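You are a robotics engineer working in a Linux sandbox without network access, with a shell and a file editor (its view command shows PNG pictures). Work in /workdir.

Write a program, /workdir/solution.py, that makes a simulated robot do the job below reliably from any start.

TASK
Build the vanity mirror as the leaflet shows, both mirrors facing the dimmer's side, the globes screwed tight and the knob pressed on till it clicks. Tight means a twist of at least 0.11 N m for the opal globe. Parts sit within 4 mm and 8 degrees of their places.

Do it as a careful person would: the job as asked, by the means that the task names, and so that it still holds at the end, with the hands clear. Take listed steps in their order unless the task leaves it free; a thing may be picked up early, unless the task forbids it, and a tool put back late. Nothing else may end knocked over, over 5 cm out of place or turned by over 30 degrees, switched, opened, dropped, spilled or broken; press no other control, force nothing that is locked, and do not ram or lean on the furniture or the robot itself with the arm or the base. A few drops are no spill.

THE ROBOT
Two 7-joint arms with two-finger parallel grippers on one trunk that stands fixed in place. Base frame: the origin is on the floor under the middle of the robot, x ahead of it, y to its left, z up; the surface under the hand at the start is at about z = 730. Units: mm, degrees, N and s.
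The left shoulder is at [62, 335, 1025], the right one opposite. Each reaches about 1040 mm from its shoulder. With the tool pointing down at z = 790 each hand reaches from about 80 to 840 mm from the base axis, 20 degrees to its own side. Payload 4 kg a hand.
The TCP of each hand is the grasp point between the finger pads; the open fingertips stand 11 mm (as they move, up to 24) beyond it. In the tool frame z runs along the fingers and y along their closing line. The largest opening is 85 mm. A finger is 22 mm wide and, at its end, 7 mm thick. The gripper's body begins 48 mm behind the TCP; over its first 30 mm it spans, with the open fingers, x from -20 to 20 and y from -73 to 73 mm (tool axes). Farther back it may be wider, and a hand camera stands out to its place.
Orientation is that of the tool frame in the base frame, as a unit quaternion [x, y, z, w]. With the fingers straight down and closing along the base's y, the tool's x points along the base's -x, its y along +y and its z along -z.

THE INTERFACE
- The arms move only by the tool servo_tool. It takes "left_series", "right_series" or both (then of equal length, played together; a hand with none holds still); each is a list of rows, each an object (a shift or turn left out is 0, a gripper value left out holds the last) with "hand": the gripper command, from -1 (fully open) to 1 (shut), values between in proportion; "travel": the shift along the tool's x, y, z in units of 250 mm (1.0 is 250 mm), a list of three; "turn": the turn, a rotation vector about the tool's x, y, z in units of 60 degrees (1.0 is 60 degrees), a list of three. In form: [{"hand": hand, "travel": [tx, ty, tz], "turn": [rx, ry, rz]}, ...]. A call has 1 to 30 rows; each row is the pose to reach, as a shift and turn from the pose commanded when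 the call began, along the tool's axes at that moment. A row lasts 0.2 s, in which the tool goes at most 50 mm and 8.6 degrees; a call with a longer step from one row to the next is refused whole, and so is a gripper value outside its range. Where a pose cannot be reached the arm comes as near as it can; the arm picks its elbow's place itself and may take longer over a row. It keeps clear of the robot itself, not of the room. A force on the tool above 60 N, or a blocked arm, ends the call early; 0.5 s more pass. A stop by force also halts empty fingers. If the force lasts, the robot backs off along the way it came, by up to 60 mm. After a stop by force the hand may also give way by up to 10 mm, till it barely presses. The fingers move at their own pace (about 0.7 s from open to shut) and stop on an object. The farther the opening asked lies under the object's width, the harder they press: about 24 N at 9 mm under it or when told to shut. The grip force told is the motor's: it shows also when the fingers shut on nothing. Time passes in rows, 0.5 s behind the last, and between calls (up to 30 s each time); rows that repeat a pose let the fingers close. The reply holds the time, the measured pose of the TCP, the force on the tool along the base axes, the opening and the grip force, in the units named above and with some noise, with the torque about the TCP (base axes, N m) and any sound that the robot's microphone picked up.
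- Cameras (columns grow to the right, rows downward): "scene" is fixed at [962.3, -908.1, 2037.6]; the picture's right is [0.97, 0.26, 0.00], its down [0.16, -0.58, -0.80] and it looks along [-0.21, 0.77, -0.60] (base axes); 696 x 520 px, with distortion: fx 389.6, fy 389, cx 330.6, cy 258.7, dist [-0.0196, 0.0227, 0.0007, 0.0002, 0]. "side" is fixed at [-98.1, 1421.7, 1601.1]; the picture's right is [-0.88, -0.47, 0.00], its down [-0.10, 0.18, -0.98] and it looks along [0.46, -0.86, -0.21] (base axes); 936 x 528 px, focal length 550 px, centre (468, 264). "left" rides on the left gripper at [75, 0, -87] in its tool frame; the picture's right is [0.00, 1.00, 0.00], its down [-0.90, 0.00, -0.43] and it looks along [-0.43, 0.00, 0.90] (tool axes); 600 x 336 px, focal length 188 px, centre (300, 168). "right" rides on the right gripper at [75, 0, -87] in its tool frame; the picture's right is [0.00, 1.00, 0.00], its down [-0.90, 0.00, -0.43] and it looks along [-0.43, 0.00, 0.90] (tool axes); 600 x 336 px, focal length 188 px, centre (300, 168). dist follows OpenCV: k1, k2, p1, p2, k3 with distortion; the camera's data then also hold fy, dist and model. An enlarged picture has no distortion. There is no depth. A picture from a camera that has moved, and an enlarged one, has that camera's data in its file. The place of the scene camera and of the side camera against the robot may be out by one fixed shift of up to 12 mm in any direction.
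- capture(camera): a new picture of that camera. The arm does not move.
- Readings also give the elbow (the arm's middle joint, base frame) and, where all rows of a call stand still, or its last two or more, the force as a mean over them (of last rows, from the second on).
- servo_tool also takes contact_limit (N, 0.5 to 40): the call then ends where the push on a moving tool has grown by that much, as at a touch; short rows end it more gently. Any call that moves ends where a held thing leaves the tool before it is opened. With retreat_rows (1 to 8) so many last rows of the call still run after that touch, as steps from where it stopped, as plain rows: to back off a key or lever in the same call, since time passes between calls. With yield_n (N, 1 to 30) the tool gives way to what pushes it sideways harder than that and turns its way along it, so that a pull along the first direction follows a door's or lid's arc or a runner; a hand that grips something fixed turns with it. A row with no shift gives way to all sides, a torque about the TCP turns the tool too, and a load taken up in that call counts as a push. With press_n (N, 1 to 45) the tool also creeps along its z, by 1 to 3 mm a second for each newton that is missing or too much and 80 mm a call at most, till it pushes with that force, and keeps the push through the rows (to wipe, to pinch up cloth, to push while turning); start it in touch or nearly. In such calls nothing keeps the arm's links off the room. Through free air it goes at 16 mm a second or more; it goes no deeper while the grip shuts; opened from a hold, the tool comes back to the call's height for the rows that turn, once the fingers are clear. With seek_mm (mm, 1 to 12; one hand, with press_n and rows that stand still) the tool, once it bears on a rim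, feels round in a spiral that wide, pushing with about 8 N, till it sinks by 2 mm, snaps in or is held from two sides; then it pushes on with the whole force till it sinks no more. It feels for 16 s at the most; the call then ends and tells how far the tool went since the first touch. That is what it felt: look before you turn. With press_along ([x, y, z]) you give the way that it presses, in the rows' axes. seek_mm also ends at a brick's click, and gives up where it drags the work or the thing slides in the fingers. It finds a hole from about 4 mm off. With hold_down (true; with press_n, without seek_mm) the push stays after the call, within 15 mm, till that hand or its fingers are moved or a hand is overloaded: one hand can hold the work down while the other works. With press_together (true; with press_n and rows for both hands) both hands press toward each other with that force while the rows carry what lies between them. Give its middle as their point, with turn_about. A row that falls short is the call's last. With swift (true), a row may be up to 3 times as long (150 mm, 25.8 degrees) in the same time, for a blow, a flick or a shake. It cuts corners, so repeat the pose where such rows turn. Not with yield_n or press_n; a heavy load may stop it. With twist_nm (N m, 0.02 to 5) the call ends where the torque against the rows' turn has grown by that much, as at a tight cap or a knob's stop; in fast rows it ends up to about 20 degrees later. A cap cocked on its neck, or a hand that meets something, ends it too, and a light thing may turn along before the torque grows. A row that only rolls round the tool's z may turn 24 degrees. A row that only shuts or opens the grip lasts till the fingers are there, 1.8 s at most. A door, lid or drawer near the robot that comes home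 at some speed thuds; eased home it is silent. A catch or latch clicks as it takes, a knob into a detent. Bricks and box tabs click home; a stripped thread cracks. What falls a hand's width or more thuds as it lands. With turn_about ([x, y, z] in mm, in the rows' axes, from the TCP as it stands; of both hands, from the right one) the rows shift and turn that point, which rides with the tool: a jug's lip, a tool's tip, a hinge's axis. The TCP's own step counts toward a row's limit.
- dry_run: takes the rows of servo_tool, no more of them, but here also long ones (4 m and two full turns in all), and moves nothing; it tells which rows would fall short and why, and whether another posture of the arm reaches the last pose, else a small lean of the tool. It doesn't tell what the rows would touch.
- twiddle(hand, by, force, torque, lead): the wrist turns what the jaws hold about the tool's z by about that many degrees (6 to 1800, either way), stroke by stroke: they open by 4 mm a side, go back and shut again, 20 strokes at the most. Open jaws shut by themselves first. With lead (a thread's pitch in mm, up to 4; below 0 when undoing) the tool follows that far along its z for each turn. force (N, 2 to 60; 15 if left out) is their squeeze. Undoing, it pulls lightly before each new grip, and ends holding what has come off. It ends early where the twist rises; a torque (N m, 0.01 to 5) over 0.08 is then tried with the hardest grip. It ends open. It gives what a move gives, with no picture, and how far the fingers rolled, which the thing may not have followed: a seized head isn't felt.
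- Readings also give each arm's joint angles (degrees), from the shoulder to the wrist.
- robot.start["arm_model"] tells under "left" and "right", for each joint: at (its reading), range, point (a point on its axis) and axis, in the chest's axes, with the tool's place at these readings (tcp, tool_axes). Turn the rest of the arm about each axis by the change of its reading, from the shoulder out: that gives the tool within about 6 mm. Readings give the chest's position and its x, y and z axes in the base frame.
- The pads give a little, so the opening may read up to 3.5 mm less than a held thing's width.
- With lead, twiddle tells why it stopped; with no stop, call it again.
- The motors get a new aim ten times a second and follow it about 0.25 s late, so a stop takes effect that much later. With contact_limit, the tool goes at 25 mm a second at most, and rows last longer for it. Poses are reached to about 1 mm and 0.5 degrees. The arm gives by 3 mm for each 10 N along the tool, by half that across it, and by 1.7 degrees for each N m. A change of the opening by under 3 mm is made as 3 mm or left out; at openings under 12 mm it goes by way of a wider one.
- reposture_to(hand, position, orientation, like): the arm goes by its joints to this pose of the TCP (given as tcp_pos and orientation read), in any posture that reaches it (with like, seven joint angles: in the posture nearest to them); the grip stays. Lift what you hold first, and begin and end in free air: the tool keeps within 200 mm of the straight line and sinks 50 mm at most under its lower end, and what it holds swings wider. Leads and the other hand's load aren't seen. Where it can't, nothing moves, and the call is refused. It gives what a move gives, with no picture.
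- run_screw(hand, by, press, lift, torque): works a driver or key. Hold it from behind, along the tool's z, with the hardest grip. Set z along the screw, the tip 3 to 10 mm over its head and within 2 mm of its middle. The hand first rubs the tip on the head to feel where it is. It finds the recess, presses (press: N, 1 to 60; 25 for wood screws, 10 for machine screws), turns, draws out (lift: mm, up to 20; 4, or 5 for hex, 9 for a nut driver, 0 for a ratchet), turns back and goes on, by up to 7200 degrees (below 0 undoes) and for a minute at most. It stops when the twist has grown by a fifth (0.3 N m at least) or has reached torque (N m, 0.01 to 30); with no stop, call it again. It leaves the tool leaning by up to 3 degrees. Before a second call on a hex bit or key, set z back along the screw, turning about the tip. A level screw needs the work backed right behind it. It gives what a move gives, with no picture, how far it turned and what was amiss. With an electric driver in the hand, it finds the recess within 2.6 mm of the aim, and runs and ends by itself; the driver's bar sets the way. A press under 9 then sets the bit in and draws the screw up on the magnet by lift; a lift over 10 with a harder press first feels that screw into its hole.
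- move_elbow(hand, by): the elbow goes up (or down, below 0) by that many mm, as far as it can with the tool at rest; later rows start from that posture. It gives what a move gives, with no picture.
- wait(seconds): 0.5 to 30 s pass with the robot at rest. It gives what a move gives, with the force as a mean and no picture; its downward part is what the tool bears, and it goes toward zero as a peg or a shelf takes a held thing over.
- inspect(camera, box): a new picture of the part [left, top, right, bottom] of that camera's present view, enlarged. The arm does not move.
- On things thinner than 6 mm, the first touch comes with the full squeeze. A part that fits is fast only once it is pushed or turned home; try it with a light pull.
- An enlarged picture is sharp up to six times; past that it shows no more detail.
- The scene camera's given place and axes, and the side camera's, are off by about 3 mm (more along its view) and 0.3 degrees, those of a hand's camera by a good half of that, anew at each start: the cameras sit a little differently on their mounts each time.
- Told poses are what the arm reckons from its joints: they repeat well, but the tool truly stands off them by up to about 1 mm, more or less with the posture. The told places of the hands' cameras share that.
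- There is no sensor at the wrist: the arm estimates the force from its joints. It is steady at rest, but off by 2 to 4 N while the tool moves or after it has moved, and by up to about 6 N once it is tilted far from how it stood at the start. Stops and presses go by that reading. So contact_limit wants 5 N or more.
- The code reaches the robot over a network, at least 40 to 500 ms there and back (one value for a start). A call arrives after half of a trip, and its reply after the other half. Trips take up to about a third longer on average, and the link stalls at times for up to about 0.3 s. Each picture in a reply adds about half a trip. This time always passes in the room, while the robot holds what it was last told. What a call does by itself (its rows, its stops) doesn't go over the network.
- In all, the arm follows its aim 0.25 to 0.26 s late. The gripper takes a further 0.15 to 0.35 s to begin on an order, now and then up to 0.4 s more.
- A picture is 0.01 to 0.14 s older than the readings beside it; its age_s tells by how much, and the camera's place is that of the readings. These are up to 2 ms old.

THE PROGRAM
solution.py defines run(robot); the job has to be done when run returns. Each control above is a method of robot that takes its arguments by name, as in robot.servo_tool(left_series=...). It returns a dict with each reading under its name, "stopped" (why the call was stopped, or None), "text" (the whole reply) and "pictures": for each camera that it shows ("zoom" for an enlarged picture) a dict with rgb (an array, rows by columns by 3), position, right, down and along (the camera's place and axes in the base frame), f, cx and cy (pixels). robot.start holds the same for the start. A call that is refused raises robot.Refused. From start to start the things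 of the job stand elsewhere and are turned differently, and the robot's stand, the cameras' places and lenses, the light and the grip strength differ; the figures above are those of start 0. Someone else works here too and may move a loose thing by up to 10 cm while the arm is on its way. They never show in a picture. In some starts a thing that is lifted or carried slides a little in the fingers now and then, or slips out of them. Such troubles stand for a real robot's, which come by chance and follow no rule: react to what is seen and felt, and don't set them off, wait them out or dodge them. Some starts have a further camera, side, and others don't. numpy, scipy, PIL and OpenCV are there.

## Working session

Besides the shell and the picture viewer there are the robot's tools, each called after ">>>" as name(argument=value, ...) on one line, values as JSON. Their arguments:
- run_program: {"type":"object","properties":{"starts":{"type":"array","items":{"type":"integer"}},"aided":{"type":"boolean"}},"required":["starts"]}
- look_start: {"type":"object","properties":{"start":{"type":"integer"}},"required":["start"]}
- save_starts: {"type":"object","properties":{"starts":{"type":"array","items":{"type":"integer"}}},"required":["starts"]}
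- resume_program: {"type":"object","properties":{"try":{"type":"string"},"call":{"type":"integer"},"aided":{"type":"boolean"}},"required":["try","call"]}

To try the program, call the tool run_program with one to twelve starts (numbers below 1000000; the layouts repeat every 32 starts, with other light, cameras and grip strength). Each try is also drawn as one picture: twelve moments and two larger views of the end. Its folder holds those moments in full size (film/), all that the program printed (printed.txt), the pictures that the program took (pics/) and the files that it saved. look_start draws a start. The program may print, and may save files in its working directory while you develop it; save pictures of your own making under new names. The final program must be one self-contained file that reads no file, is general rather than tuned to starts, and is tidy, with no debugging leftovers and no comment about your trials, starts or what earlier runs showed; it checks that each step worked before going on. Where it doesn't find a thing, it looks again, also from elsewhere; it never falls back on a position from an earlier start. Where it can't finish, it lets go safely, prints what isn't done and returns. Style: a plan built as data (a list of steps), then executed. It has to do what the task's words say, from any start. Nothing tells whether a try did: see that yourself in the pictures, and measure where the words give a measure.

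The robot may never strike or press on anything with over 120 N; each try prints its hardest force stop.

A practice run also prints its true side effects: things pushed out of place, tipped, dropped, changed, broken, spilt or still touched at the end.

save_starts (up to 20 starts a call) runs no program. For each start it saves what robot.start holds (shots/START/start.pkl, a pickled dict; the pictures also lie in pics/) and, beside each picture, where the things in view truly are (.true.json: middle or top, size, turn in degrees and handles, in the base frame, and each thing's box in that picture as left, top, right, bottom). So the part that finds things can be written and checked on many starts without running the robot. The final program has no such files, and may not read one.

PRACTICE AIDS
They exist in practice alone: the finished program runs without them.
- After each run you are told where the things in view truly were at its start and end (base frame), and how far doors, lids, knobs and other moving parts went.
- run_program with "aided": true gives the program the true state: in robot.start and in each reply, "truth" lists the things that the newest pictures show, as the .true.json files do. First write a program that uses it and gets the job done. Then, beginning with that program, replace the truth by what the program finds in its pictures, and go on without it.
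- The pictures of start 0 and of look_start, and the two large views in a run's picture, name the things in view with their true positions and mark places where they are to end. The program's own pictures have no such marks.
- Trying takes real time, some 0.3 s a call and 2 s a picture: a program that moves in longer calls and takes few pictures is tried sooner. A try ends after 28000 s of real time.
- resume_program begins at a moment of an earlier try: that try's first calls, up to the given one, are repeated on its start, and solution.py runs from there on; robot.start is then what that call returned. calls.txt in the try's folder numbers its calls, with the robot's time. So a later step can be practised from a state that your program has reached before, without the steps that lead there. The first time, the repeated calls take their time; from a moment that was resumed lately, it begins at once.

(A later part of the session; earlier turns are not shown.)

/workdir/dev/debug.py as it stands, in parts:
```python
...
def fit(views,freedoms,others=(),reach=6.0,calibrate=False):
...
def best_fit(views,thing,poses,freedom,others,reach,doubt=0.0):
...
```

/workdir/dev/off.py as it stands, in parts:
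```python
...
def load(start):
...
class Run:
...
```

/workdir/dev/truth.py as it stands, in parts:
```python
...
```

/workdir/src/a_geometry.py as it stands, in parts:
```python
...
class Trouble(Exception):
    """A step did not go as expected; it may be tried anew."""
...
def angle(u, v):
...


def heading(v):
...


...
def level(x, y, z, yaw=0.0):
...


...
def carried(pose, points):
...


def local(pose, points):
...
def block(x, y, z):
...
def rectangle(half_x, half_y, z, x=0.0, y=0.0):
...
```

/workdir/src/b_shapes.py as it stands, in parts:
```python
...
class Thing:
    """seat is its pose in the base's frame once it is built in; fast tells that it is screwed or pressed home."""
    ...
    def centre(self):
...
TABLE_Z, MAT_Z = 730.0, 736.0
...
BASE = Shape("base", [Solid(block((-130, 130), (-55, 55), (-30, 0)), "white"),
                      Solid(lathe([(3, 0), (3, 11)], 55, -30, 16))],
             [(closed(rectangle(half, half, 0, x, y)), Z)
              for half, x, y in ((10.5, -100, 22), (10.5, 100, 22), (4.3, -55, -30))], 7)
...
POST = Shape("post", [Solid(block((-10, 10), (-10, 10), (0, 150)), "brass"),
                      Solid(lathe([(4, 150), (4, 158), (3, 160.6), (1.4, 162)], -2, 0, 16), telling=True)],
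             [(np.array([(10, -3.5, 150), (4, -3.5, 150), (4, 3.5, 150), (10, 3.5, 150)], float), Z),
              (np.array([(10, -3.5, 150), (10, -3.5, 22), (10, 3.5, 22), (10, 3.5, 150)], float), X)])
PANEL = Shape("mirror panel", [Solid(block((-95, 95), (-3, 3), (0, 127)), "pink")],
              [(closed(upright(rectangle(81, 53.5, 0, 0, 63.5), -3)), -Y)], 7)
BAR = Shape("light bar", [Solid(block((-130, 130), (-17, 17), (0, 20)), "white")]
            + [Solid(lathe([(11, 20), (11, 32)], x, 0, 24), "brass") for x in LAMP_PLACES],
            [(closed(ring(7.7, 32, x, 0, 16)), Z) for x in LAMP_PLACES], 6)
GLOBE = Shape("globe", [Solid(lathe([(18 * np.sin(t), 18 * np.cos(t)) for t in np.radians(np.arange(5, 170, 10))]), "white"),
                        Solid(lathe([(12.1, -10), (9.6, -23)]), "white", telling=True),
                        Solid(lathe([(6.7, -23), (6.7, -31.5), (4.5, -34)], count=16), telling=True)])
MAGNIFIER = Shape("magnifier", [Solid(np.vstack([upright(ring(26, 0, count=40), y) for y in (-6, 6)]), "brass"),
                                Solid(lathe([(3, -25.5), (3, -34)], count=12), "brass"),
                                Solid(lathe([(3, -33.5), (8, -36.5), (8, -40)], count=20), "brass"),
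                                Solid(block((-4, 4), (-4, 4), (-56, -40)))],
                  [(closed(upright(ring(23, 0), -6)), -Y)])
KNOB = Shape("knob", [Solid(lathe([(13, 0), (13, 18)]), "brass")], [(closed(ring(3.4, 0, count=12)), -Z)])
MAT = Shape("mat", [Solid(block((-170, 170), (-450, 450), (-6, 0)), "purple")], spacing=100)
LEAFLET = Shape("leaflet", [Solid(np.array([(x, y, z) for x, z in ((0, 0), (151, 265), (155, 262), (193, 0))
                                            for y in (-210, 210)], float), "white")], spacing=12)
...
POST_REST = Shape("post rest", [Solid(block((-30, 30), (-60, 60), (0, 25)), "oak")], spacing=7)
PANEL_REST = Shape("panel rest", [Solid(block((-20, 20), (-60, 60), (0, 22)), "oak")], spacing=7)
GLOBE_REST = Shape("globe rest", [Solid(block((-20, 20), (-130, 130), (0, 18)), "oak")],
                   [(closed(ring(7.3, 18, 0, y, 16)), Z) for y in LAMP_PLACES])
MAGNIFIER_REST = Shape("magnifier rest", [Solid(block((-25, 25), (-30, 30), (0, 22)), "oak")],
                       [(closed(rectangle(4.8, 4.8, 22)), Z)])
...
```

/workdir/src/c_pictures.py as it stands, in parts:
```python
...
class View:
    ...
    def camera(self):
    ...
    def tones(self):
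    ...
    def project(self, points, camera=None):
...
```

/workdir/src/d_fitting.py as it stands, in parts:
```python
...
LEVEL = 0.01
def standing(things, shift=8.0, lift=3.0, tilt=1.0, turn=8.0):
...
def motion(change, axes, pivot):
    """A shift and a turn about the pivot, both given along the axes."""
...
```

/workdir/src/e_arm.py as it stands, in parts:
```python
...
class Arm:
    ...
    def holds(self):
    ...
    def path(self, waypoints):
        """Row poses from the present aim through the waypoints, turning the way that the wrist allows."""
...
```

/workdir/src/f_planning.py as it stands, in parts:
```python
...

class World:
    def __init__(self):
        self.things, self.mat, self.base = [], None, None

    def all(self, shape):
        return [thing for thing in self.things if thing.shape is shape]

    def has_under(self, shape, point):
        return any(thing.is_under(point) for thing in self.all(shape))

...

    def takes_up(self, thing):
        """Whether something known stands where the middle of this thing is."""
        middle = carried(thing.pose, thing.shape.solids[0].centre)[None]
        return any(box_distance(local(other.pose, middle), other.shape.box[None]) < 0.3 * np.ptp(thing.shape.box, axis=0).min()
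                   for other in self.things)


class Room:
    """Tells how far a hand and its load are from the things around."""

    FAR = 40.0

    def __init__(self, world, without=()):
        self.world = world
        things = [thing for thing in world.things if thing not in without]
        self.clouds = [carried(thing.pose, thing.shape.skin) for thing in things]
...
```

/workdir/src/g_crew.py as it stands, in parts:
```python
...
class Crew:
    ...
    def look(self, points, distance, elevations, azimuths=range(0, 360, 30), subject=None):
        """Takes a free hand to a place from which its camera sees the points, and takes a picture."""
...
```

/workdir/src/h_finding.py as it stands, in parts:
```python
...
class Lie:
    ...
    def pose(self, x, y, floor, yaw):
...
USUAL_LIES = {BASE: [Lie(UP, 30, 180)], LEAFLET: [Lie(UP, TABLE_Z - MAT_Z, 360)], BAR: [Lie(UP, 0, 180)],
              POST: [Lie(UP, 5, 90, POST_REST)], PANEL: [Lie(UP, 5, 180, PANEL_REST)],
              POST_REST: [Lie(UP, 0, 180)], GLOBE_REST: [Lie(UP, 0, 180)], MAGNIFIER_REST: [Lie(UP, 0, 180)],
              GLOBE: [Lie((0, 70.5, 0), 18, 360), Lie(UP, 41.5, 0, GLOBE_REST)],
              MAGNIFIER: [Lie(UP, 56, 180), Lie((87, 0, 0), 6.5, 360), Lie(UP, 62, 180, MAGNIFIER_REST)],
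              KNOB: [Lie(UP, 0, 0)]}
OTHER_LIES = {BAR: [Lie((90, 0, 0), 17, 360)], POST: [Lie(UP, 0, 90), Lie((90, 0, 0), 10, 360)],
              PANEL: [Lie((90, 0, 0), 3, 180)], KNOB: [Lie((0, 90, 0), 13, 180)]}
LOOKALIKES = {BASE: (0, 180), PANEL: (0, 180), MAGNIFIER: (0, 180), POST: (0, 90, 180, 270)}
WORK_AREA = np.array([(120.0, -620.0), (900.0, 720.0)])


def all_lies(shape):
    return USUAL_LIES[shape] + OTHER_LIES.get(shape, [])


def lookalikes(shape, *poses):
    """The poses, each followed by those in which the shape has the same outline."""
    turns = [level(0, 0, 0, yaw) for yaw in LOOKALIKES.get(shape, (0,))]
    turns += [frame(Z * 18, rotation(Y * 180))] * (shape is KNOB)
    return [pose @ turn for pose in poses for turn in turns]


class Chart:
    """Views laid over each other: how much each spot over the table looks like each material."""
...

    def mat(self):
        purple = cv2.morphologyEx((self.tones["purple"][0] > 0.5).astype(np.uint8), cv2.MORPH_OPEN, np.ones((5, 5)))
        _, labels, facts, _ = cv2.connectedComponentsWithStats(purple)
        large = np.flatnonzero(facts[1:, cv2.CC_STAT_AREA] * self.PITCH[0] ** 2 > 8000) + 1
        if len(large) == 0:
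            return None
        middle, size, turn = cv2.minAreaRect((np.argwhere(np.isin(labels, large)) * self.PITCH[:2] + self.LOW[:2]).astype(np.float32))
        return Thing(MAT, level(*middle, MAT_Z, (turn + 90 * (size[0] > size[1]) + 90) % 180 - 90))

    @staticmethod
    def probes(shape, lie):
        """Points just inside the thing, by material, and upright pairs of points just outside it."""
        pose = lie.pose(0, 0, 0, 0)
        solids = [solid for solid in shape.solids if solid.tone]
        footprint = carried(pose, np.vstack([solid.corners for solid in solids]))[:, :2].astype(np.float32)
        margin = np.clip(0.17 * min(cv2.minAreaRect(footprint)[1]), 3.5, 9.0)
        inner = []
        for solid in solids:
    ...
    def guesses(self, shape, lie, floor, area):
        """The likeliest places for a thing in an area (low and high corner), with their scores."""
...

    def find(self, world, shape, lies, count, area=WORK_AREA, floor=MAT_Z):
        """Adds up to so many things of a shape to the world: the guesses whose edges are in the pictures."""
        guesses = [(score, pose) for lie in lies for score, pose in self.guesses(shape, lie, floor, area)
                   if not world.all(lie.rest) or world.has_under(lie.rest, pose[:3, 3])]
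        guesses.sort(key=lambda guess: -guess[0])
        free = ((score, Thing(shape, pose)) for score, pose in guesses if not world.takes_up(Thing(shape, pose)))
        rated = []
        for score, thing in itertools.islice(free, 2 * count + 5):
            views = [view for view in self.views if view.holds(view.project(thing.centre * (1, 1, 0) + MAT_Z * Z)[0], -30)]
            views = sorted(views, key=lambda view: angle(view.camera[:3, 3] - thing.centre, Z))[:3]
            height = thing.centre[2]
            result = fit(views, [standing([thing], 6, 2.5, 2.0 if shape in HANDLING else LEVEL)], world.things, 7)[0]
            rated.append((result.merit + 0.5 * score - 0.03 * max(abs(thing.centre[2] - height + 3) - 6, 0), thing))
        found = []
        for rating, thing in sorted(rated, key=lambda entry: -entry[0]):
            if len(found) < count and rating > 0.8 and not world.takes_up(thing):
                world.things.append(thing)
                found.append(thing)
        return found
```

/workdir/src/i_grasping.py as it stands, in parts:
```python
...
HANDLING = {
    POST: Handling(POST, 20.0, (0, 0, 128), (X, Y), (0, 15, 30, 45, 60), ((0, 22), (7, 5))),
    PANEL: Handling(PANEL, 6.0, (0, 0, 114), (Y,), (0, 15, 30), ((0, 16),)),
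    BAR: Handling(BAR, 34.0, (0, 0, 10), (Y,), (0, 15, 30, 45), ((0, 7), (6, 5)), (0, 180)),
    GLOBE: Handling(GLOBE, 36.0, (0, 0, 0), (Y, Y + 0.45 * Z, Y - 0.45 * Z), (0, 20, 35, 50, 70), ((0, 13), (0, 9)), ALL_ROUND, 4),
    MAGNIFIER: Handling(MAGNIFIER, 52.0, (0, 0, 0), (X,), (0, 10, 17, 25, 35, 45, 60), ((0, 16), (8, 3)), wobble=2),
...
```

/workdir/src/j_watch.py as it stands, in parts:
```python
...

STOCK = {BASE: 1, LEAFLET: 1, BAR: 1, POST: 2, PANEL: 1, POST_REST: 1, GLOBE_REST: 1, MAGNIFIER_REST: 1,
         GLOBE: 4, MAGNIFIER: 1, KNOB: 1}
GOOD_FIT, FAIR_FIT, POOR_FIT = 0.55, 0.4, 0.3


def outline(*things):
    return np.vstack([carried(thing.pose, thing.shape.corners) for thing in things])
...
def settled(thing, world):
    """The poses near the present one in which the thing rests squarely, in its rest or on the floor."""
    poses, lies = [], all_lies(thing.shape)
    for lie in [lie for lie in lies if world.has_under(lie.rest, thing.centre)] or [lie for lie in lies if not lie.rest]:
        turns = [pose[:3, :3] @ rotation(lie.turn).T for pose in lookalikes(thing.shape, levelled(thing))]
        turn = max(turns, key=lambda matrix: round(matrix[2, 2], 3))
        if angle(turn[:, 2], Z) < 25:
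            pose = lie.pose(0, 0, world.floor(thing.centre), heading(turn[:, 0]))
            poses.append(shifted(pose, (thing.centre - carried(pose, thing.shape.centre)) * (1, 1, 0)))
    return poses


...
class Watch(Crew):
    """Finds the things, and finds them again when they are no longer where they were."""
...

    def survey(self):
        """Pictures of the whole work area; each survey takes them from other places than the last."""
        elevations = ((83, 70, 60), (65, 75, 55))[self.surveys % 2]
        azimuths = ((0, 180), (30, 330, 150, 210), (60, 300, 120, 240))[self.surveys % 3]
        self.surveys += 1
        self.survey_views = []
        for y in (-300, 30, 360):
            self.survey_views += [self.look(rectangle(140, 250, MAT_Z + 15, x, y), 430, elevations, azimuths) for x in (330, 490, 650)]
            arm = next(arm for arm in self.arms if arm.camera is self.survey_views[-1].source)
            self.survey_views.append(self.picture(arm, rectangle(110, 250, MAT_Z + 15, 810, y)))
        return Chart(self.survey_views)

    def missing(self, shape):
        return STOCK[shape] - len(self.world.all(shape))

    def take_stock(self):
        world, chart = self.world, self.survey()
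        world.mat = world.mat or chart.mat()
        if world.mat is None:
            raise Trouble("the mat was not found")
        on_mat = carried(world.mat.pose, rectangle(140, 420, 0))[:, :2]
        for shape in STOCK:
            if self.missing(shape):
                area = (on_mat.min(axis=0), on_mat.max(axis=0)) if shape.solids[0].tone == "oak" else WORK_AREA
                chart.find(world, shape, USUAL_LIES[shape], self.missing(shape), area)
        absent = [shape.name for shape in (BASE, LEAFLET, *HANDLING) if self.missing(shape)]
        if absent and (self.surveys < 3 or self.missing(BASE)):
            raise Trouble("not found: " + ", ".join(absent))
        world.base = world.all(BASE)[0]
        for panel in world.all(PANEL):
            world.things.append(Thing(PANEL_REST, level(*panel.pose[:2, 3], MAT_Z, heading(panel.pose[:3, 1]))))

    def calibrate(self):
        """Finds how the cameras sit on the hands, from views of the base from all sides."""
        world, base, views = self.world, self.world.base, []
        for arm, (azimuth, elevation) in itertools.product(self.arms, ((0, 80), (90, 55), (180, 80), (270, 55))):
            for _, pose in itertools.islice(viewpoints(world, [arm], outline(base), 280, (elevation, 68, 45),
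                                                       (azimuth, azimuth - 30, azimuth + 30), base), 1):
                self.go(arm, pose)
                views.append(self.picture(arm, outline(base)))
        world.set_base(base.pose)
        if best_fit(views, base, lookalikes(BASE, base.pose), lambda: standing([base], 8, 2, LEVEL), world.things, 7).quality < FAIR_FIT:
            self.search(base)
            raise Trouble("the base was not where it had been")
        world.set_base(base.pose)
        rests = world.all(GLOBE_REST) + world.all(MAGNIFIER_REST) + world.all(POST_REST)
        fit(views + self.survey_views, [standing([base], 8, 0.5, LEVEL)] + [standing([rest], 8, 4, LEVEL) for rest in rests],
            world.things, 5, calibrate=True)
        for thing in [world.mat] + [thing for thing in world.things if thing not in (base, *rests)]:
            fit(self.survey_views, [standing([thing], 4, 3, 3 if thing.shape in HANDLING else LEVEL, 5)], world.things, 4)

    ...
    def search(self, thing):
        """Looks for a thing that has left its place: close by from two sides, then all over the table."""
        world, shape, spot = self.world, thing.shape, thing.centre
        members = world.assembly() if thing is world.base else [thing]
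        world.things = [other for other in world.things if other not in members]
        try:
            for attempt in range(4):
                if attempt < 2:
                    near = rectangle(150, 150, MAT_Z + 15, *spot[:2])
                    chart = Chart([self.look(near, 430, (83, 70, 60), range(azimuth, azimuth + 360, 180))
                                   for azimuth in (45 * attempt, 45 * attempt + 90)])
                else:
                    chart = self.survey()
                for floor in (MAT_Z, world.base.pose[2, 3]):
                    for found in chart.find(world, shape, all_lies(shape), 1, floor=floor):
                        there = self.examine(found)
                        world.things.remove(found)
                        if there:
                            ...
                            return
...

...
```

View /workdir/pics/m1.png

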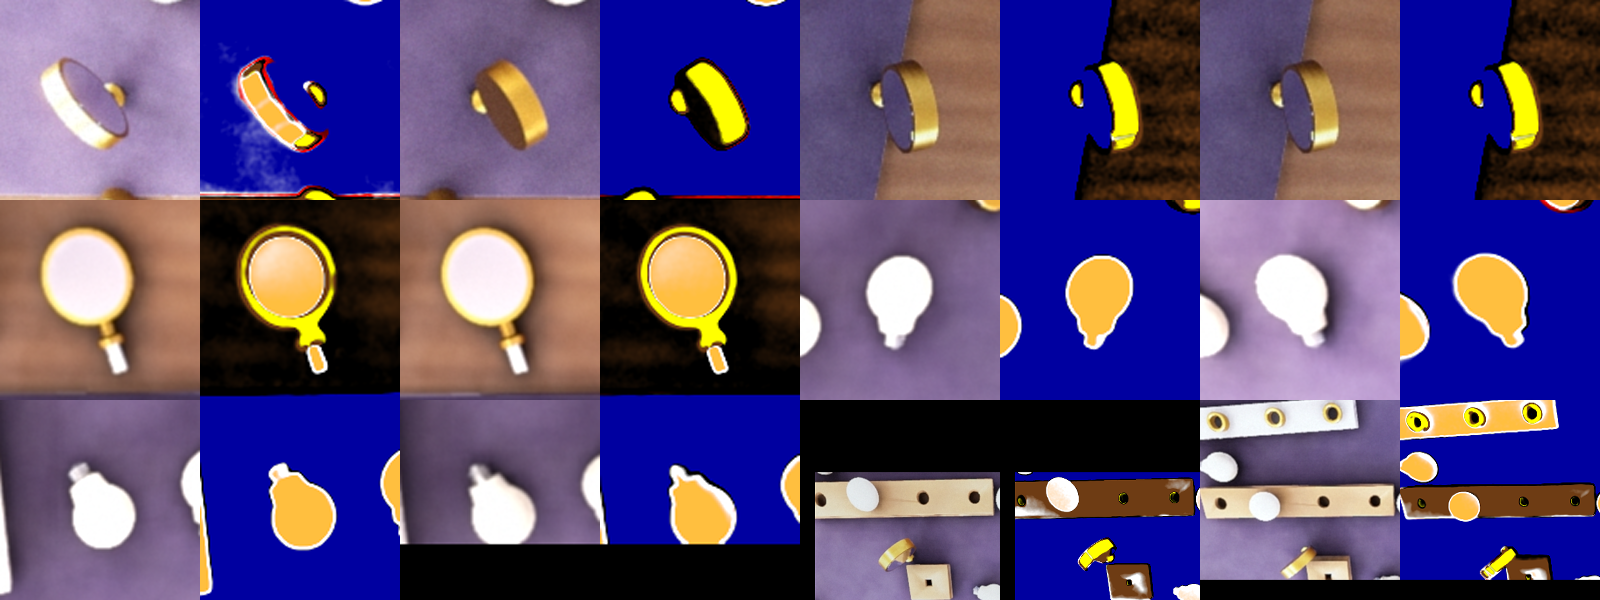

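```bash
cd /workdir && nproc && free -g | head -2 && export PYTHONPATH=$PYTHONPATH:/workdir/dev && cat > dev/bench_find.py <<'E'
import os; os.environ['OMP_NUM_THREADS']=os.environ['OPENBLAS_NUM_THREADS']='1'
from off import *
import re,multiprocessing as mp
cv2.setNumThreads(1)
def true_things(s):
    d={}
    for f in glob.glob(f'/workdir/shots/{s%32}/pics/*.true.json'):
        for t in json.load(open(f))['things']: d[t['name'],tuple(t['centre'])]=t
    return list(d.values())
def cases():
    out=[]
    for d in sorted(glob.glob('/workdir/runs/0[1-9]*_start*/data.pkl')+glob.glob('/workdir/runs/009*_start*/data.pkl')):
        n,s=map(int,re.search(r'(\d+)_start(\d+)',d).groups())
        if n in (9,10,17) or n>19 and 'take_stock' in open(os.path.dirname(d)+'/debug.txt').read(300): out.append((n,s))
    return out
def views(n,s):
    if n<11:
        V,_,_=load(s); return [v for v in V if v.tag=='survey'][:9]
    R=Run(f'{n:03d}_start{s}')
    for a in R.arms.values(): a.error=np.eye(4)
    return R.V[:12]
NAMES={'vanity mirror base':BASE,'grooved post':POST,'mirror panel':PANEL,'light bar':BAR,'round magnifier':MAGNIFIER,'opal globe':GLOBE,'dimmer knob':KNOB,
 'oak magnifier rest':MAGNIFIER_REST,'oak globe rest':GLOBE_REST,'oak post rest':POST_REST,'vanity mirror leaflet':LEAFLET}
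def one(c):
    t0=time.time(); V=views(*c); T=true_things(c[1]); w=Watch.__new__(Watch); w.world=World(); w.surveys=1; w.survey=lambda:Chart(V); w.survey_views=V
    try: w.take_stock()
    except Trouble as e: pass
    out=[]; used=[]
    for t in T:
        if t['name'] not in NAMES: continue
        m=[x for x in w.world.all(NAMES[t['name']]) if norm((x.centre-t['centre'])[:2])<(25 if 'leaf' in t['name'] else 7) and abs(x.centre[2]-t['centre'][2])<12]
        used+=m
        if not m: out.append(f"MISS {t['name'].split()[-2:]} {t['centre']}")
    out+=[f'FALSE {x.shape.name} {x.centre.round()}' for x in w.world.things if x not in used and x.shape is not PANEL_REST and any(NAMES.get(t['name']) is x.shape for t in T)]
    return c,round(time.time()-t0),out
if __name__=='__main__':
    cs=[c for c in cases() if len(sys.argv)<2 or f'{c[0]}_{c[1]}' in sys.argv]
    with mp.Pool(os.cpu_count()) as p:
        R=p.map(one,cs,1)
    for r in R:
        if r[2]: print(*r)
    print(len(R),'cases; time',np.mean([r[1] for r in R]))
E
time python dev/bench_find.py
```

```text
2
               total        used        free      shared  buff/cache   available
Mem:               3           0           3           0           0           3
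(9, 8) 7 ["MISS ['round', 'magnifier'] [676.0, -220.0, 737.0]", 'FALSE magnifier [ 570. -288.  777.]']
(10, 10) 6 ["MISS ['opal', 'globe'] [406.0, -163.0, 750.0]", "MISS ['opal', 'globe'] [286.0, -217.0, 750.0]", 'FALSE globe [ 280. -225.  755.]', 'FALSE globe [ 403. -151.  754.]']
(10, 2) 7 ["MISS ['opal', 'globe'] [486.0, -56.0, 750.0]", "MISS ['mirror', 'leaflet'] [743.0, 70.0, 863.0]", 'FALSE globe [492. -60. 749.]']
(10, 3) 6 ["MISS ['light', 'bar'] [697.0, -353.0, 752.0]"]
(10, 6) 6 ["MISS ['opal', 'globe'] [618.0, -311.0, 750.0]", 'FALSE globe [ 620. -303.  754.]']
(10, 9) 6 ["MISS ['round', 'magnifier'] [366.0, -47.0, 777.0]", "MISS ['dimmer', 'knob'] [363.0, -108.0, 745.0]", 'FALSE magnifier [ 370. -106.  778.]', 'FALSE knob [349. -52. 744.]']
(17, 3) 9 ["MISS ['round', 'magnifier'] [497.0, -139.0, 777.0]", "MISS ['opal', 'globe'] [683.0, -105.0, 750.0]", 'FALSE globe [ 684. -113.  752.]']
(17, 4) 8 ["MISS ['round', 'magnifier'] [290.0, -466.0, 777.0]", 'FALSE magnifier [298. 185. 777.]']
(17, 6) 10 ["MISS ['opal', 'globe'] [662.0, -50.0, 750.0]", "MISS ['globe', 'rest'] [616.0, -151.0, 745.0]", 'FALSE globe [652. -54. 768.]']
(17, 8) 10 ["MISS ['round', 'magnifier'] [676.0, -220.0, 737.0]", "MISS ['opal', 'globe'] [360.0, -87.0, 750.0]", "MISS ['opal', 'globe'] [354.0, -18.0, 750.0]", 'FALSE globe [ 694. -218.  748.]', 'FALSE globe [347. -22. 750.]', 'FALSE magnifier [ 349. -234.  786.]']
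(17, 9) 10 ["MISS ['opal', 'globe'] [649.0, -77.0, 750.0]", 'FALSE globe [662. -83. 754.]']
18 cases; time 7.555555555555555
real	1m9.352s
user	2m11.803s
sys	0m4.034s
```

```bash
cd /workdir && export PYTHONPATH=$PYTHONPATH:/workdir/dev && cat > /tmp/t6.py <<'E'
from bench_find import *
for c,shape,p in (((17,6),GLOBE_REST,(616,-151)),((17,3),MAGNIFIER,(497,-139)),((17,4),MAGNIFIER,(290,-466)),((17,8),MAGNIFIER,(676,-220)),((17,8),GLOBE,(360,-87)),((10,3),BAR,(697,-353)),((10,9),MAGNIFIER,(366,-47)),((10,9),KNOB,(363,-108))):
    V=views(*c); ch=Chart(V)
    G=sorted([(s,Thing(shape,q)) for lie in USUAL_LIES[shape] for s,q in ch.guesses(shape,lie,MAT_Z,WORK_AREA)],key=lambda g:-g[0])
    print(c,shape.name,len(G),[round(float(g[0]),2) for g in G[:6]])
    for k,(s,t) in [(k,g) for k,g in enumerate(G) if norm(g[1].centre[:2]-p)<25][:3]:
        vs=[view for view in V if view.holds(view.project(t.centre * (1, 1, 0) + MAT_Z * Z)[0], -30)]
        vs=sorted(vs,key=lambda view: angle(view.camera[:3, 3] - t.centre, Z))[:3]
        a=ps(t.pose); r=fit(vs,[standing([t],6,2.5,2.0 if shape in HANDLING else LEVEL)],[],7)[0]
        print('   rank',k,round(float(s),2),a,'->',ps(t.pose),fs(r),len(vs))
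E
python /tmp/t6.py
```

```text
(17, 6) globe rest 90 [0.92, 0.66, 0.66, 0.64, 0.57, 0.56]
   rank 0 0.92 [ 617. -152.  736.] yaw 0.0 tilt 0.0 -> [ 616.8 -150.7  738.2] yaw 0.9 tilt 0.0 seen 2325 e 0.84 c 0.92 m 0.67 q 0.81 3
(17, 3) magnifier 214 [0.7, 0.66, 0.6, 0.57, 0.52, 0.51]
   rank 22 0.41 [ 500. -143.  792.] yaw 37.5 tilt 0.0 -> [ 496.1 -137.5  793.7] yaw 32.4 tilt 0.7 seen 875 e 0.86 c 0.51 m 0.79 q 0.69 3
   rank 25 0.4 [ 503. -146.  798.] yaw 52.5 tilt 0.0 -> [ 500.2 -141.5  795.4] yaw 54.5 tilt 1.2 seen 808 e 0.33 c 0.22 m 0.35 q 0.23 3
   rank 178 0.22 [ 479.  -152.   742.5] yaw -86.9 tilt 87.0 -> [ 481.5 -153.7  742. ] yaw -78.0 tilt 86.6 seen 867 e 0.11 c 0.13 m 0.50 q 0.07 3
(17, 4) magnifier 141 [0.63, 0.63, 0.63, 0.62, 0.6, 0.58]
   rank 5 0.58 [ 296. -476.  798.] yaw 37.5 tilt 0.0 -> [ 295.8 -472.   797.7] yaw 43.7 tilt 1.7 seen 177 e 0.24 c 0.22 m 0.50 q 0.16 2
   rank 6 0.58 [ 293. -479.  792.] yaw 37.5 tilt 0.0 -> [ 294.7 -474.4  791.5] yaw 43.7 tilt 1.6 seen 177 e 0.28 c 0.23 m 0.50 q 0.19 2
   rank 15 0.47 [ 293. -452.  798.] yaw 82.5 tilt 0.0 -> [ 291.1 -451.3  798.1] yaw 87.2 tilt 1.5 seen 345 e 0.22 c 0.27 m 0.20 q 0.16 2
(17, 8) magnifier 237 [0.71, 0.7, 0.68, 0.67, 0.58, 0.58]
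   rank 4 0.58 [ 695.  -218.   742.5] yaw 99.3 tilt 87.0 -> [ 689.6 -213.8  740.3] yaw 107.6 tilt 91.7 seen 966 e 0.81 c 0.48 m 0.50 q 0.64 3
   rank 10 0.49 [ 677. -218.  792.] yaw 52.5 tilt 0.0 -> [ 675.  -218.2  791.1] yaw 37.2 tilt 3.9 seen 631 e 0.27 c 0.29 m 0.50 q 0.20 3
   rank 11 0.48 [ 677. -221.  798.] yaw 52.5 tilt 0.0 -> [ 679.7 -223.8  801.6] yaw 40.9 tilt 4.6 seen 988 e 0.25 c 0.25 m 0.15 q 0.18 3
(17, 8) globe 138 [0.99, 0.97, 0.96, 0.96, 0.94, 0.93]
   rank 4 0.94 [365. -86. 754.] yaw -110.8 tilt 70.5 -> [366.9 -83.8 753.8] yaw -114.5 tilt 70.2 seen 502 e 0.47 c 0.68 m 0.08 q 0.41 3
   rank 15 0.7 [371.  -80.  777.5] yaw 0.0 tilt 0.0 -> [369.6 -77.4 773.5] yaw 0.5 tilt 0.8 seen 417 e 0.54 c 0.64 m 0.39 q 0.46 3
(10, 3) light bar 48 [0.4, 0.33, 0.3, 0.3, 0.28, 0.27]
(10, 9) magnifier 47 [0.77, 0.75, 0.69, 0.68, 0.52, 0.52]
   rank 4 0.52 [365. -47. 798.] yaw 157.5 tilt 0.0 -> [367.1 -46.3 795.1] yaw 162.7 tilt 0.5 seen 585 e 0.88 c 0.59 m 0.82 q 0.73 2
   rank 5 0.52 [365. -53. 792.] yaw 157.5 tilt 0.0 -> [364.8 -49.3 791.9] yaw 150.4 tilt 0.8 seen 567 e 0.41 c 0.39 m 0.32 q 0.31 2
   rank 8 0.44 [350. -41. 798.] yaw 157.5 tilt 0.0 -> [346.9 -36.5 797.3] yaw 146.1 tilt 1.2 seen 467 e 0.36 c 0.18 m 0.50 q 0.24 2
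(10, 9) knob 15 [0.69, 0.68, 0.6, 0.6, 0.57, 0.53]
   rank 1 0.68 [ 362. -107.  736.] yaw 0.0 tilt 0.0 -> [ 363.1 -107.8  736.4] yaw -0.1 tilt 1.0 seen 240 e 0.88 c 0.63 m 0.50 q 0.75 2
```

```bash
cd /workdir && export PYTHONPATH=$PYTHONPATH:/workdir/dev && cat > dev/ed.py <<'E'
def sub(f,a,b,n=1):
    f='/workdir/src/'+f
    s=open(f).read(); assert s.count(a)>=1,(f,a); assert n!=1 or s.count(a)==1,(f,a,s.count(a)); open(f,'w').write(s.replace(a,b))
def cut(f,a,b,new):
    f='/workdir/src/'+f
    s=open(f).read(); i=s.index(a); j=s.index(b,i) if b else len(s); open(f,'w').write(s[:i]+new+s[j:])
E
python - <<'E'
from ed import *
cut('h_finding.py','    def find(self, world, shape','\n\nXXX' and None,'''    def candidates(self, world, shape, lies, area, floor):
        """The best guesses that are still free, each fitted to the edges in the pictures and rated."""
        guesses = [(score, pose) for lie in lies for score, pose in self.guesses(shape, lie, floor, area)
                   if not world.all(lie.rest) or world.has_under(lie.rest, pose[:3, 3])]
        guesses.sort(key=lambda guess: -guess[0])
        free = ((score, Thing(shape, pose)) for score, pose in guesses if not world.takes_up(Thing(shape, pose)))
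        count, turns = SECOND_GUESSES.get(shape, (7, (0,)))
        for score, thing in itertools.islice(free, count):
            views = [view for view in self.views if view.holds(view.project(thing.centre * (1, 1, 0) + MAT_Z * Z)[0], -30)]
            views = sorted(views, key=lambda view: angle(view.camera[:3, 3] - thing.centre, Z))[:3]
            centre = thing.centre
            result = best_fit(views, thing, [motion(np.array([0, 0, 0, 0, 0, turn]), np.eye(3), centre) @ thing.pose for turn in turns],
                              lambda: standing([thing], 6, 2.5, 2.0 if shape in HANDLING else LEVEL), world.things, 7)
            yield result.merit + 0.3 * score - 0.03 * max(abs(thing.centre[2] - centre[2] + 3) - 6, 0), thing

    def find(self, world, shapes, lies, area=WORK_AREA, floor=MAT_Z):
        """Adds missing things of these shapes to the world, the best rated first, and returns them."""
        rated = [entry for shape in shapes if world.missing(shape) for entry in self.candidates(world, shape, lies[shape], area, floor)]
        found = []
        for rating, thing in sorted(rated, key=lambda entry: -entry[0]):
            thing.rating = rating #DEV
            if rating > 0.75 and world.missing(thing.shape) and not world.takes_up(thing):
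                world.things.append(thing)
                found.append(thing)
        return found
''')
sub('h_finding.py','''WORK_AREA = np''','''ALL_LIES = {shape: lies + OTHER_LIES.get(shape, []) for shape, lies in USUAL_LIES.items()}
SECOND_GUESSES = {GLOBE: (14, range(0, 360, 45)), MAGNIFIER: (24, (0, 22, -22, 180)), KNOB: (10, (0,)), POST: (9, (0,))}
WORK_AREA = np''')
cut('h_finding.py','def all_lies(shape):','def lookalikes','')
sub('j_watch.py','all_lies(thing.shape)','ALL_LIES[thing.shape]')
sub('j_watch.py','chart.find(world, shape, all_lies(shape), 1, floor=floor)','chart.find(world, [shape], ALL_LIES, floor=floor)')
cut('j_watch.py','STOCK = ','GOOD_FIT','')
sub('f_planning.py','class World:\n','''STOCK = {BASE: 1, LEAFLET: 1, BAR: 1, POST: 2, PANEL: 1, POST_REST: 1, GLOBE_REST: 1, MAGNIFIER_REST: 1,
         GLOBE: 4, MAGNIFIER: 1, KNOB: 1}


class World:
''')
sub('f_planning.py','''    def has_under(''','''    def missing(self, shape):
        return STOCK[shape] - len(self.all(shape))

    def has_under(''')
cut('f_planning.py','    def takes_up(self, thing):','class Room','''    def takes_up(self, thing):
        """Whether something known stands where the main piece of this thing is."""
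        solid = thing.shape.solids[0]
        points = carried(thing.pose, (solid.centre + np.vstack([solid.corners, solid.centre])) / 2)
        return any(np.mean((local(other.pose, points) @ piece.planes[:, :3].T + piece.planes[:, 3]).max(axis=1) < 0) > 0.1
                   for other in self.things for piece in other.shape.solids
                   if norm(other.centre - thing.centre) < other.shape.radius + thing.shape.radius)


''')
cut('j_watch.py','    def missing(self, shape):','    def calibrate','''    def take_stock(self):
        world, chart = self.world, self.survey()
        world.mat = chart.mat() or world.mat
        on_mat = carried(world.mat.pose, rectangle(140, 420, 0))[:, :2]
        chart.find(world, (BASE, LEAFLET, BAR, POST, PANEL), USUAL_LIES)
        chart.find(world, (POST_REST, GLOBE_REST, MAGNIFIER_REST), USUAL_LIES, (on_mat.min(axis=0), on_mat.max(axis=0)))
        chart.find(world, (GLOBE, MAGNIFIER, KNOB), USUAL_LIES)
        absent = [shape.name for shape in STOCK if world.missing(shape)]
        if absent and self.surveys < 2 or world.missing(BASE) or world.missing(LEAFLET):
            raise Trouble("not found: " + ", ".join(absent))
        world.base = world.all(BASE)[0]
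        for panel in world.all(PANEL):
            world.things.append(Thing(PANEL_REST, level(*panel.pose[:2, 3], MAT_Z, heading(panel.pose[:3, 1]))))

''')
s=open('/workdir/dev/bench_find.py').read()
s=s.replace("    return c,round(time.time()-t0),out","    out+=[f'low {x.shape.name} {x.rating:.2f}' for x in used if x.rating<1.05]\n    return c,round(time.time()-t0),out").replace("{x.centre.round()}'","{x.centre.round()} {x.rating:.2f}'")
open('/workdir/dev/bench_find.py','w').write(s)
E
time python dev/bench_find.py
```

```text
(9, 15) 13 ['low post 1.03', 'low post 1.02', 'low mirror panel 0.93']
(9, 8) 15 ['low post 0.94', 'low post 0.97', 'low mirror panel 0.96', 'low magnifier 0.96']
(10, 1) 13 ['low post 0.95', 'low mirror panel 0.88']
(10, 10) 12 ['low mirror panel 0.95']
(10, 2) 15 ["MISS ['mirror', 'leaflet'] [743.0, 70.0, 863.0]", 'low mirror panel 0.85']
(10, 3) 13 ["MISS ['light', 'bar'] [697.0, -353.0, 752.0]", 'low post 0.88', 'low post 1.01', 'low mirror panel 0.87']
(10, 5) 13 ['low mirror panel 0.98']
(10, 6) 13 ['low post 0.97', 'low mirror panel 0.89', 'low knob 1.05']
(10, 7) 12 ['low post 0.99', 'low post 1.05', 'low mirror panel 0.93']
(10, 9) 13 ['low mirror panel 0.95', 'low magnifier 0.78']
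(17, 1) 20 ['low post 1.04', 'low post 1.04']
(17, 3) 19 ['low post 0.78', 'low post 1.01']
(17, 4) 16 ["MISS ['round', 'magnifier'] [290.0, -466.0, 777.0]", "MISS ['post', 'rest'] [311.0, 199.0, 748.0]", 'FALSE magnifier [289. 200. 777.] 0.75', 'low post 0.95', 'low post 0.95', 'low leaflet 0.78']
(17, 5) 16 ['low post 1.01']
(17, 6) 19 ["MISS ['opal', 'globe'] [662.0, -50.0, 750.0]", "MISS ['globe', 'rest'] [616.0, -151.0, 745.0]", 'FALSE globe [652. -54. 768.] 1.23', 'low post 0.99']
(17, 7) 17 ['low post 0.83', 'low mirror panel 1.03']
(17, 8) 19 ['low post 1.03', 'low post 0.91', 'low mirror panel 1.03']
(17, 9) 19 ['low post 0.94', 'low post 0.98', 'low globe 0.96']
18 cases; time 15.38888888888889
real	2m19.978s
user	4m31.171s
sys	0m4.176s
```

```bash
cd /workdir && export PYTHONPATH=$PYTHONPATH:/workdir/dev && cat > /tmp/t6.py <<'E'
from bench_find import *
for c,shape in (((17,6),GLOBE_REST),((17,4),POST_REST)):
    V=views(*c); ch=Chart(V); w=World(); w.mat=ch.mat(); print(ps(w.mat.pose))
    ch.find(w, (BASE, LEAFLET, BAR, POST, PANEL), USUAL_LIES)
    on_mat = carried(w.mat.pose, rectangle(140, 420, 0))[:, :2]
    print([(t.shape.name,t.centre.round().tolist()) for t in w.things])
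    for r,t in sorted(ch.candidates(w,shape,USUAL_LIES[shape],(on_mat.min(axis=0), on_mat.max(axis=0)),MAT_Z),key=lambda e:-e[0])[:3]: print(round(r,2),ps(t.pose),w.takes_up(t))
E
python /tmp/t6.py
```

```text
[456.5  69.5 736. ] yaw 0.8 tilt 0.0
[('base', [627.0, 192.0, 760.0]), ('mirror panel', [655.0, 418.0, 807.0]), ('light bar', [717.0, -106.0, 755.0]), ('leaflet', [890.0, 115.0, 869.0]), ('post', [500.0, 400.0, 821.0]), ('post', [502.0, 331.0, 822.0])]
0.52 [ 400.4 -169.7  733.6] yaw 0.9 tilt 0.0 False
0.51 [ 400.8 -194.9  733.7] yaw 0.9 tilt 0.0 False
0.48 [ 401.5 -223.8  733.5] yaw 1.0 tilt 0.0 False
[387.7 -39.9 736. ] yaw -2.0 tilt 0.0
[('light bar', [519.0, -216.0, 753.0]), ('base', [343.0, -30.0, 756.0]), ('mirror panel', [468.0, 244.0, 811.0]), ('post', [310.0, 167.0, 822.0]), ('post', [313.0, 234.0, 819.0]), ('leaflet', [691.0, -12.0, 866.0])]
0.88 [ 257.2 -347.6  732.9] yaw 87.7 tilt 0.0 False
0.73 [ 393.  -253.6  736.4] yaw -2.3 tilt 0.0 False
0.65 [ 328.4 -349.9  734.9] yaw 87.6 tilt 0.0 False
```

```bash
cd /workdir && export PYTHONPATH=$PYTHONPATH:/workdir/dev && python - <<'E'
from ed import *
cut('h_finding.py','    def mat(self):','    @staticmethod','''    def mat(self):
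        """The mat, laid where it covers the most purple."""
        purple, size = self.tones["purple"][0], np.ptp(MAT.box, axis=0)[:2] / self.PITCH[:2]
        places = []
        for yaw in range(-90, 90, 2):
            turn = cv2.getRotationMatrix2D(np.array(purple.shape[::-1]) / 2, yaw, 1.0)
            turn[:, 2] += 100
            share = cv2.blur(cv2.warpAffine(purple, turn, np.array(purple.shape[::-1]) + 200), size[::-1].astype(int))
            _, most, _, spot = cv2.minMaxLoc(share)
            places.append((most, -yaw, *(cv2.invertAffineTransform(turn) @ (*spot, 1))[::-1]))
        most, yaw, *spot = max(places)
        if most < 0.25:
            raise Trouble("the mat was not found")
        return Thing(MAT, level(*(self.LOW[:2] + self.PITCH[:2] * spot), MAT_Z, yaw))

''')
sub('h_finding.py','KNOB: (10, (0,)), POST: (9, (0,))}','KNOB: (10, (0,))}')
sub('h_finding.py','SECOND_GUESSES.get(shape, (7, (0,)))','SECOND_GUESSES.get(shape, (8, LOOKALIKES.get(shape, (0,))))')
sub('h_finding.py','rating > 0.75','rating > 0.8')
cut('j_watch.py','    def survey(self):','    def calibrate','''    def survey(self):
        """Pictures of the mat and the table round it; each survey takes them from other places than the last."""
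        world = self.world
        elevations = ((83, 70, 60), (65, 75, 55))[self.surveys % 2]
        azimuths = ((0,), (30, 330, 150, 210), (60, 300, 120, 240))[self.surveys % 3]
        self.surveys += 1
        world.mat = world.mat or Chart([self.look(rectangle(300, 300, MAT_Z, 490, y), 430, elevations, azimuths)
                                        for y in (360, 30, -300)]).mat()
        spots = world.mat.centre + block((0,), (-420, -210, 0, 210, 420), (0,))[:, None] + block((-140, 10, 160), (0,), (18,))
        self.survey_views = [self.look(spot + rectangle(155, 250, 0), 430, elevations, azimuths) for spot in np.vstack(spots)]
        return Chart(self.survey_views)

    def take_stock(self):
        world, chart = self.world, self.survey()
        world.mat = chart.mat()
        on_mat = carried(world.mat.pose, rectangle(140, 420, 0))[:, :2]
        for thing in chart.find(world, (BASE, LEAFLET, BAR, PANEL), USUAL_LIES):
            if thing.shape is PANEL:
                world.things.append(Thing(PANEL_REST, level(*thing.pose[:2, 3], MAT_Z, heading(thing.pose[:3, 1]))))
        chart.find(world, (POST_REST, GLOBE_REST, MAGNIFIER_REST), USUAL_LIES, (on_mat.min(axis=0), on_mat.max(axis=0)))
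        chart.find(world, (POST, GLOBE, MAGNIFIER, KNOB), USUAL_LIES)
        absent = [shape.name for shape in STOCK if world.missing(shape)]
        if absent and self.surveys < 2 or world.missing(BASE) or world.missing(LEAFLET):
            raise Trouble("not found: " + ", ".join(absent))
        world.base = world.all(BASE)[0]

''')
s=open('/workdir/dev/bench_find.py').read()
s=s.replace("    return c,round","    m=[t for t in T if 'mat' in t['name']]\n    if m and (norm((w.world.mat.centre-m[0]['centre'])[:2])>12 or abs(heading(w.world.mat.pose[:3,0])-m[0]['yaw']-90)>2): out.append(f\"mat {ps(w.world.mat.pose)} {m[0]['centre']} {m[0]['yaw']}\")\n    return c,round").replace('<1.05','<0.95')
open('/workdir/dev/bench_find.py','w').write(s)
E
time python dev/bench_find.py
```

```text
(10, 2) 15 ["MISS ['mirror', 'leaflet'] [743.0, 70.0, 863.0]"]
(10, 3) 12 ["MISS ['light', 'bar'] [697.0, -353.0, 752.0]"]
(10, 9) 13 ["MISS ['round', 'magnifier'] [366.0, -47.0, 777.0]"]
(17, 4) 19 ["MISS ['round', 'magnifier'] [290.0, -466.0, 777.0]", "MISS ['mirror', 'leaflet'] [690.0, -20.0, 863.0]"]
18 cases; time 15.555555555555555
real	2m21.532s
user	4m35.439s
sys	0m3.587s
```

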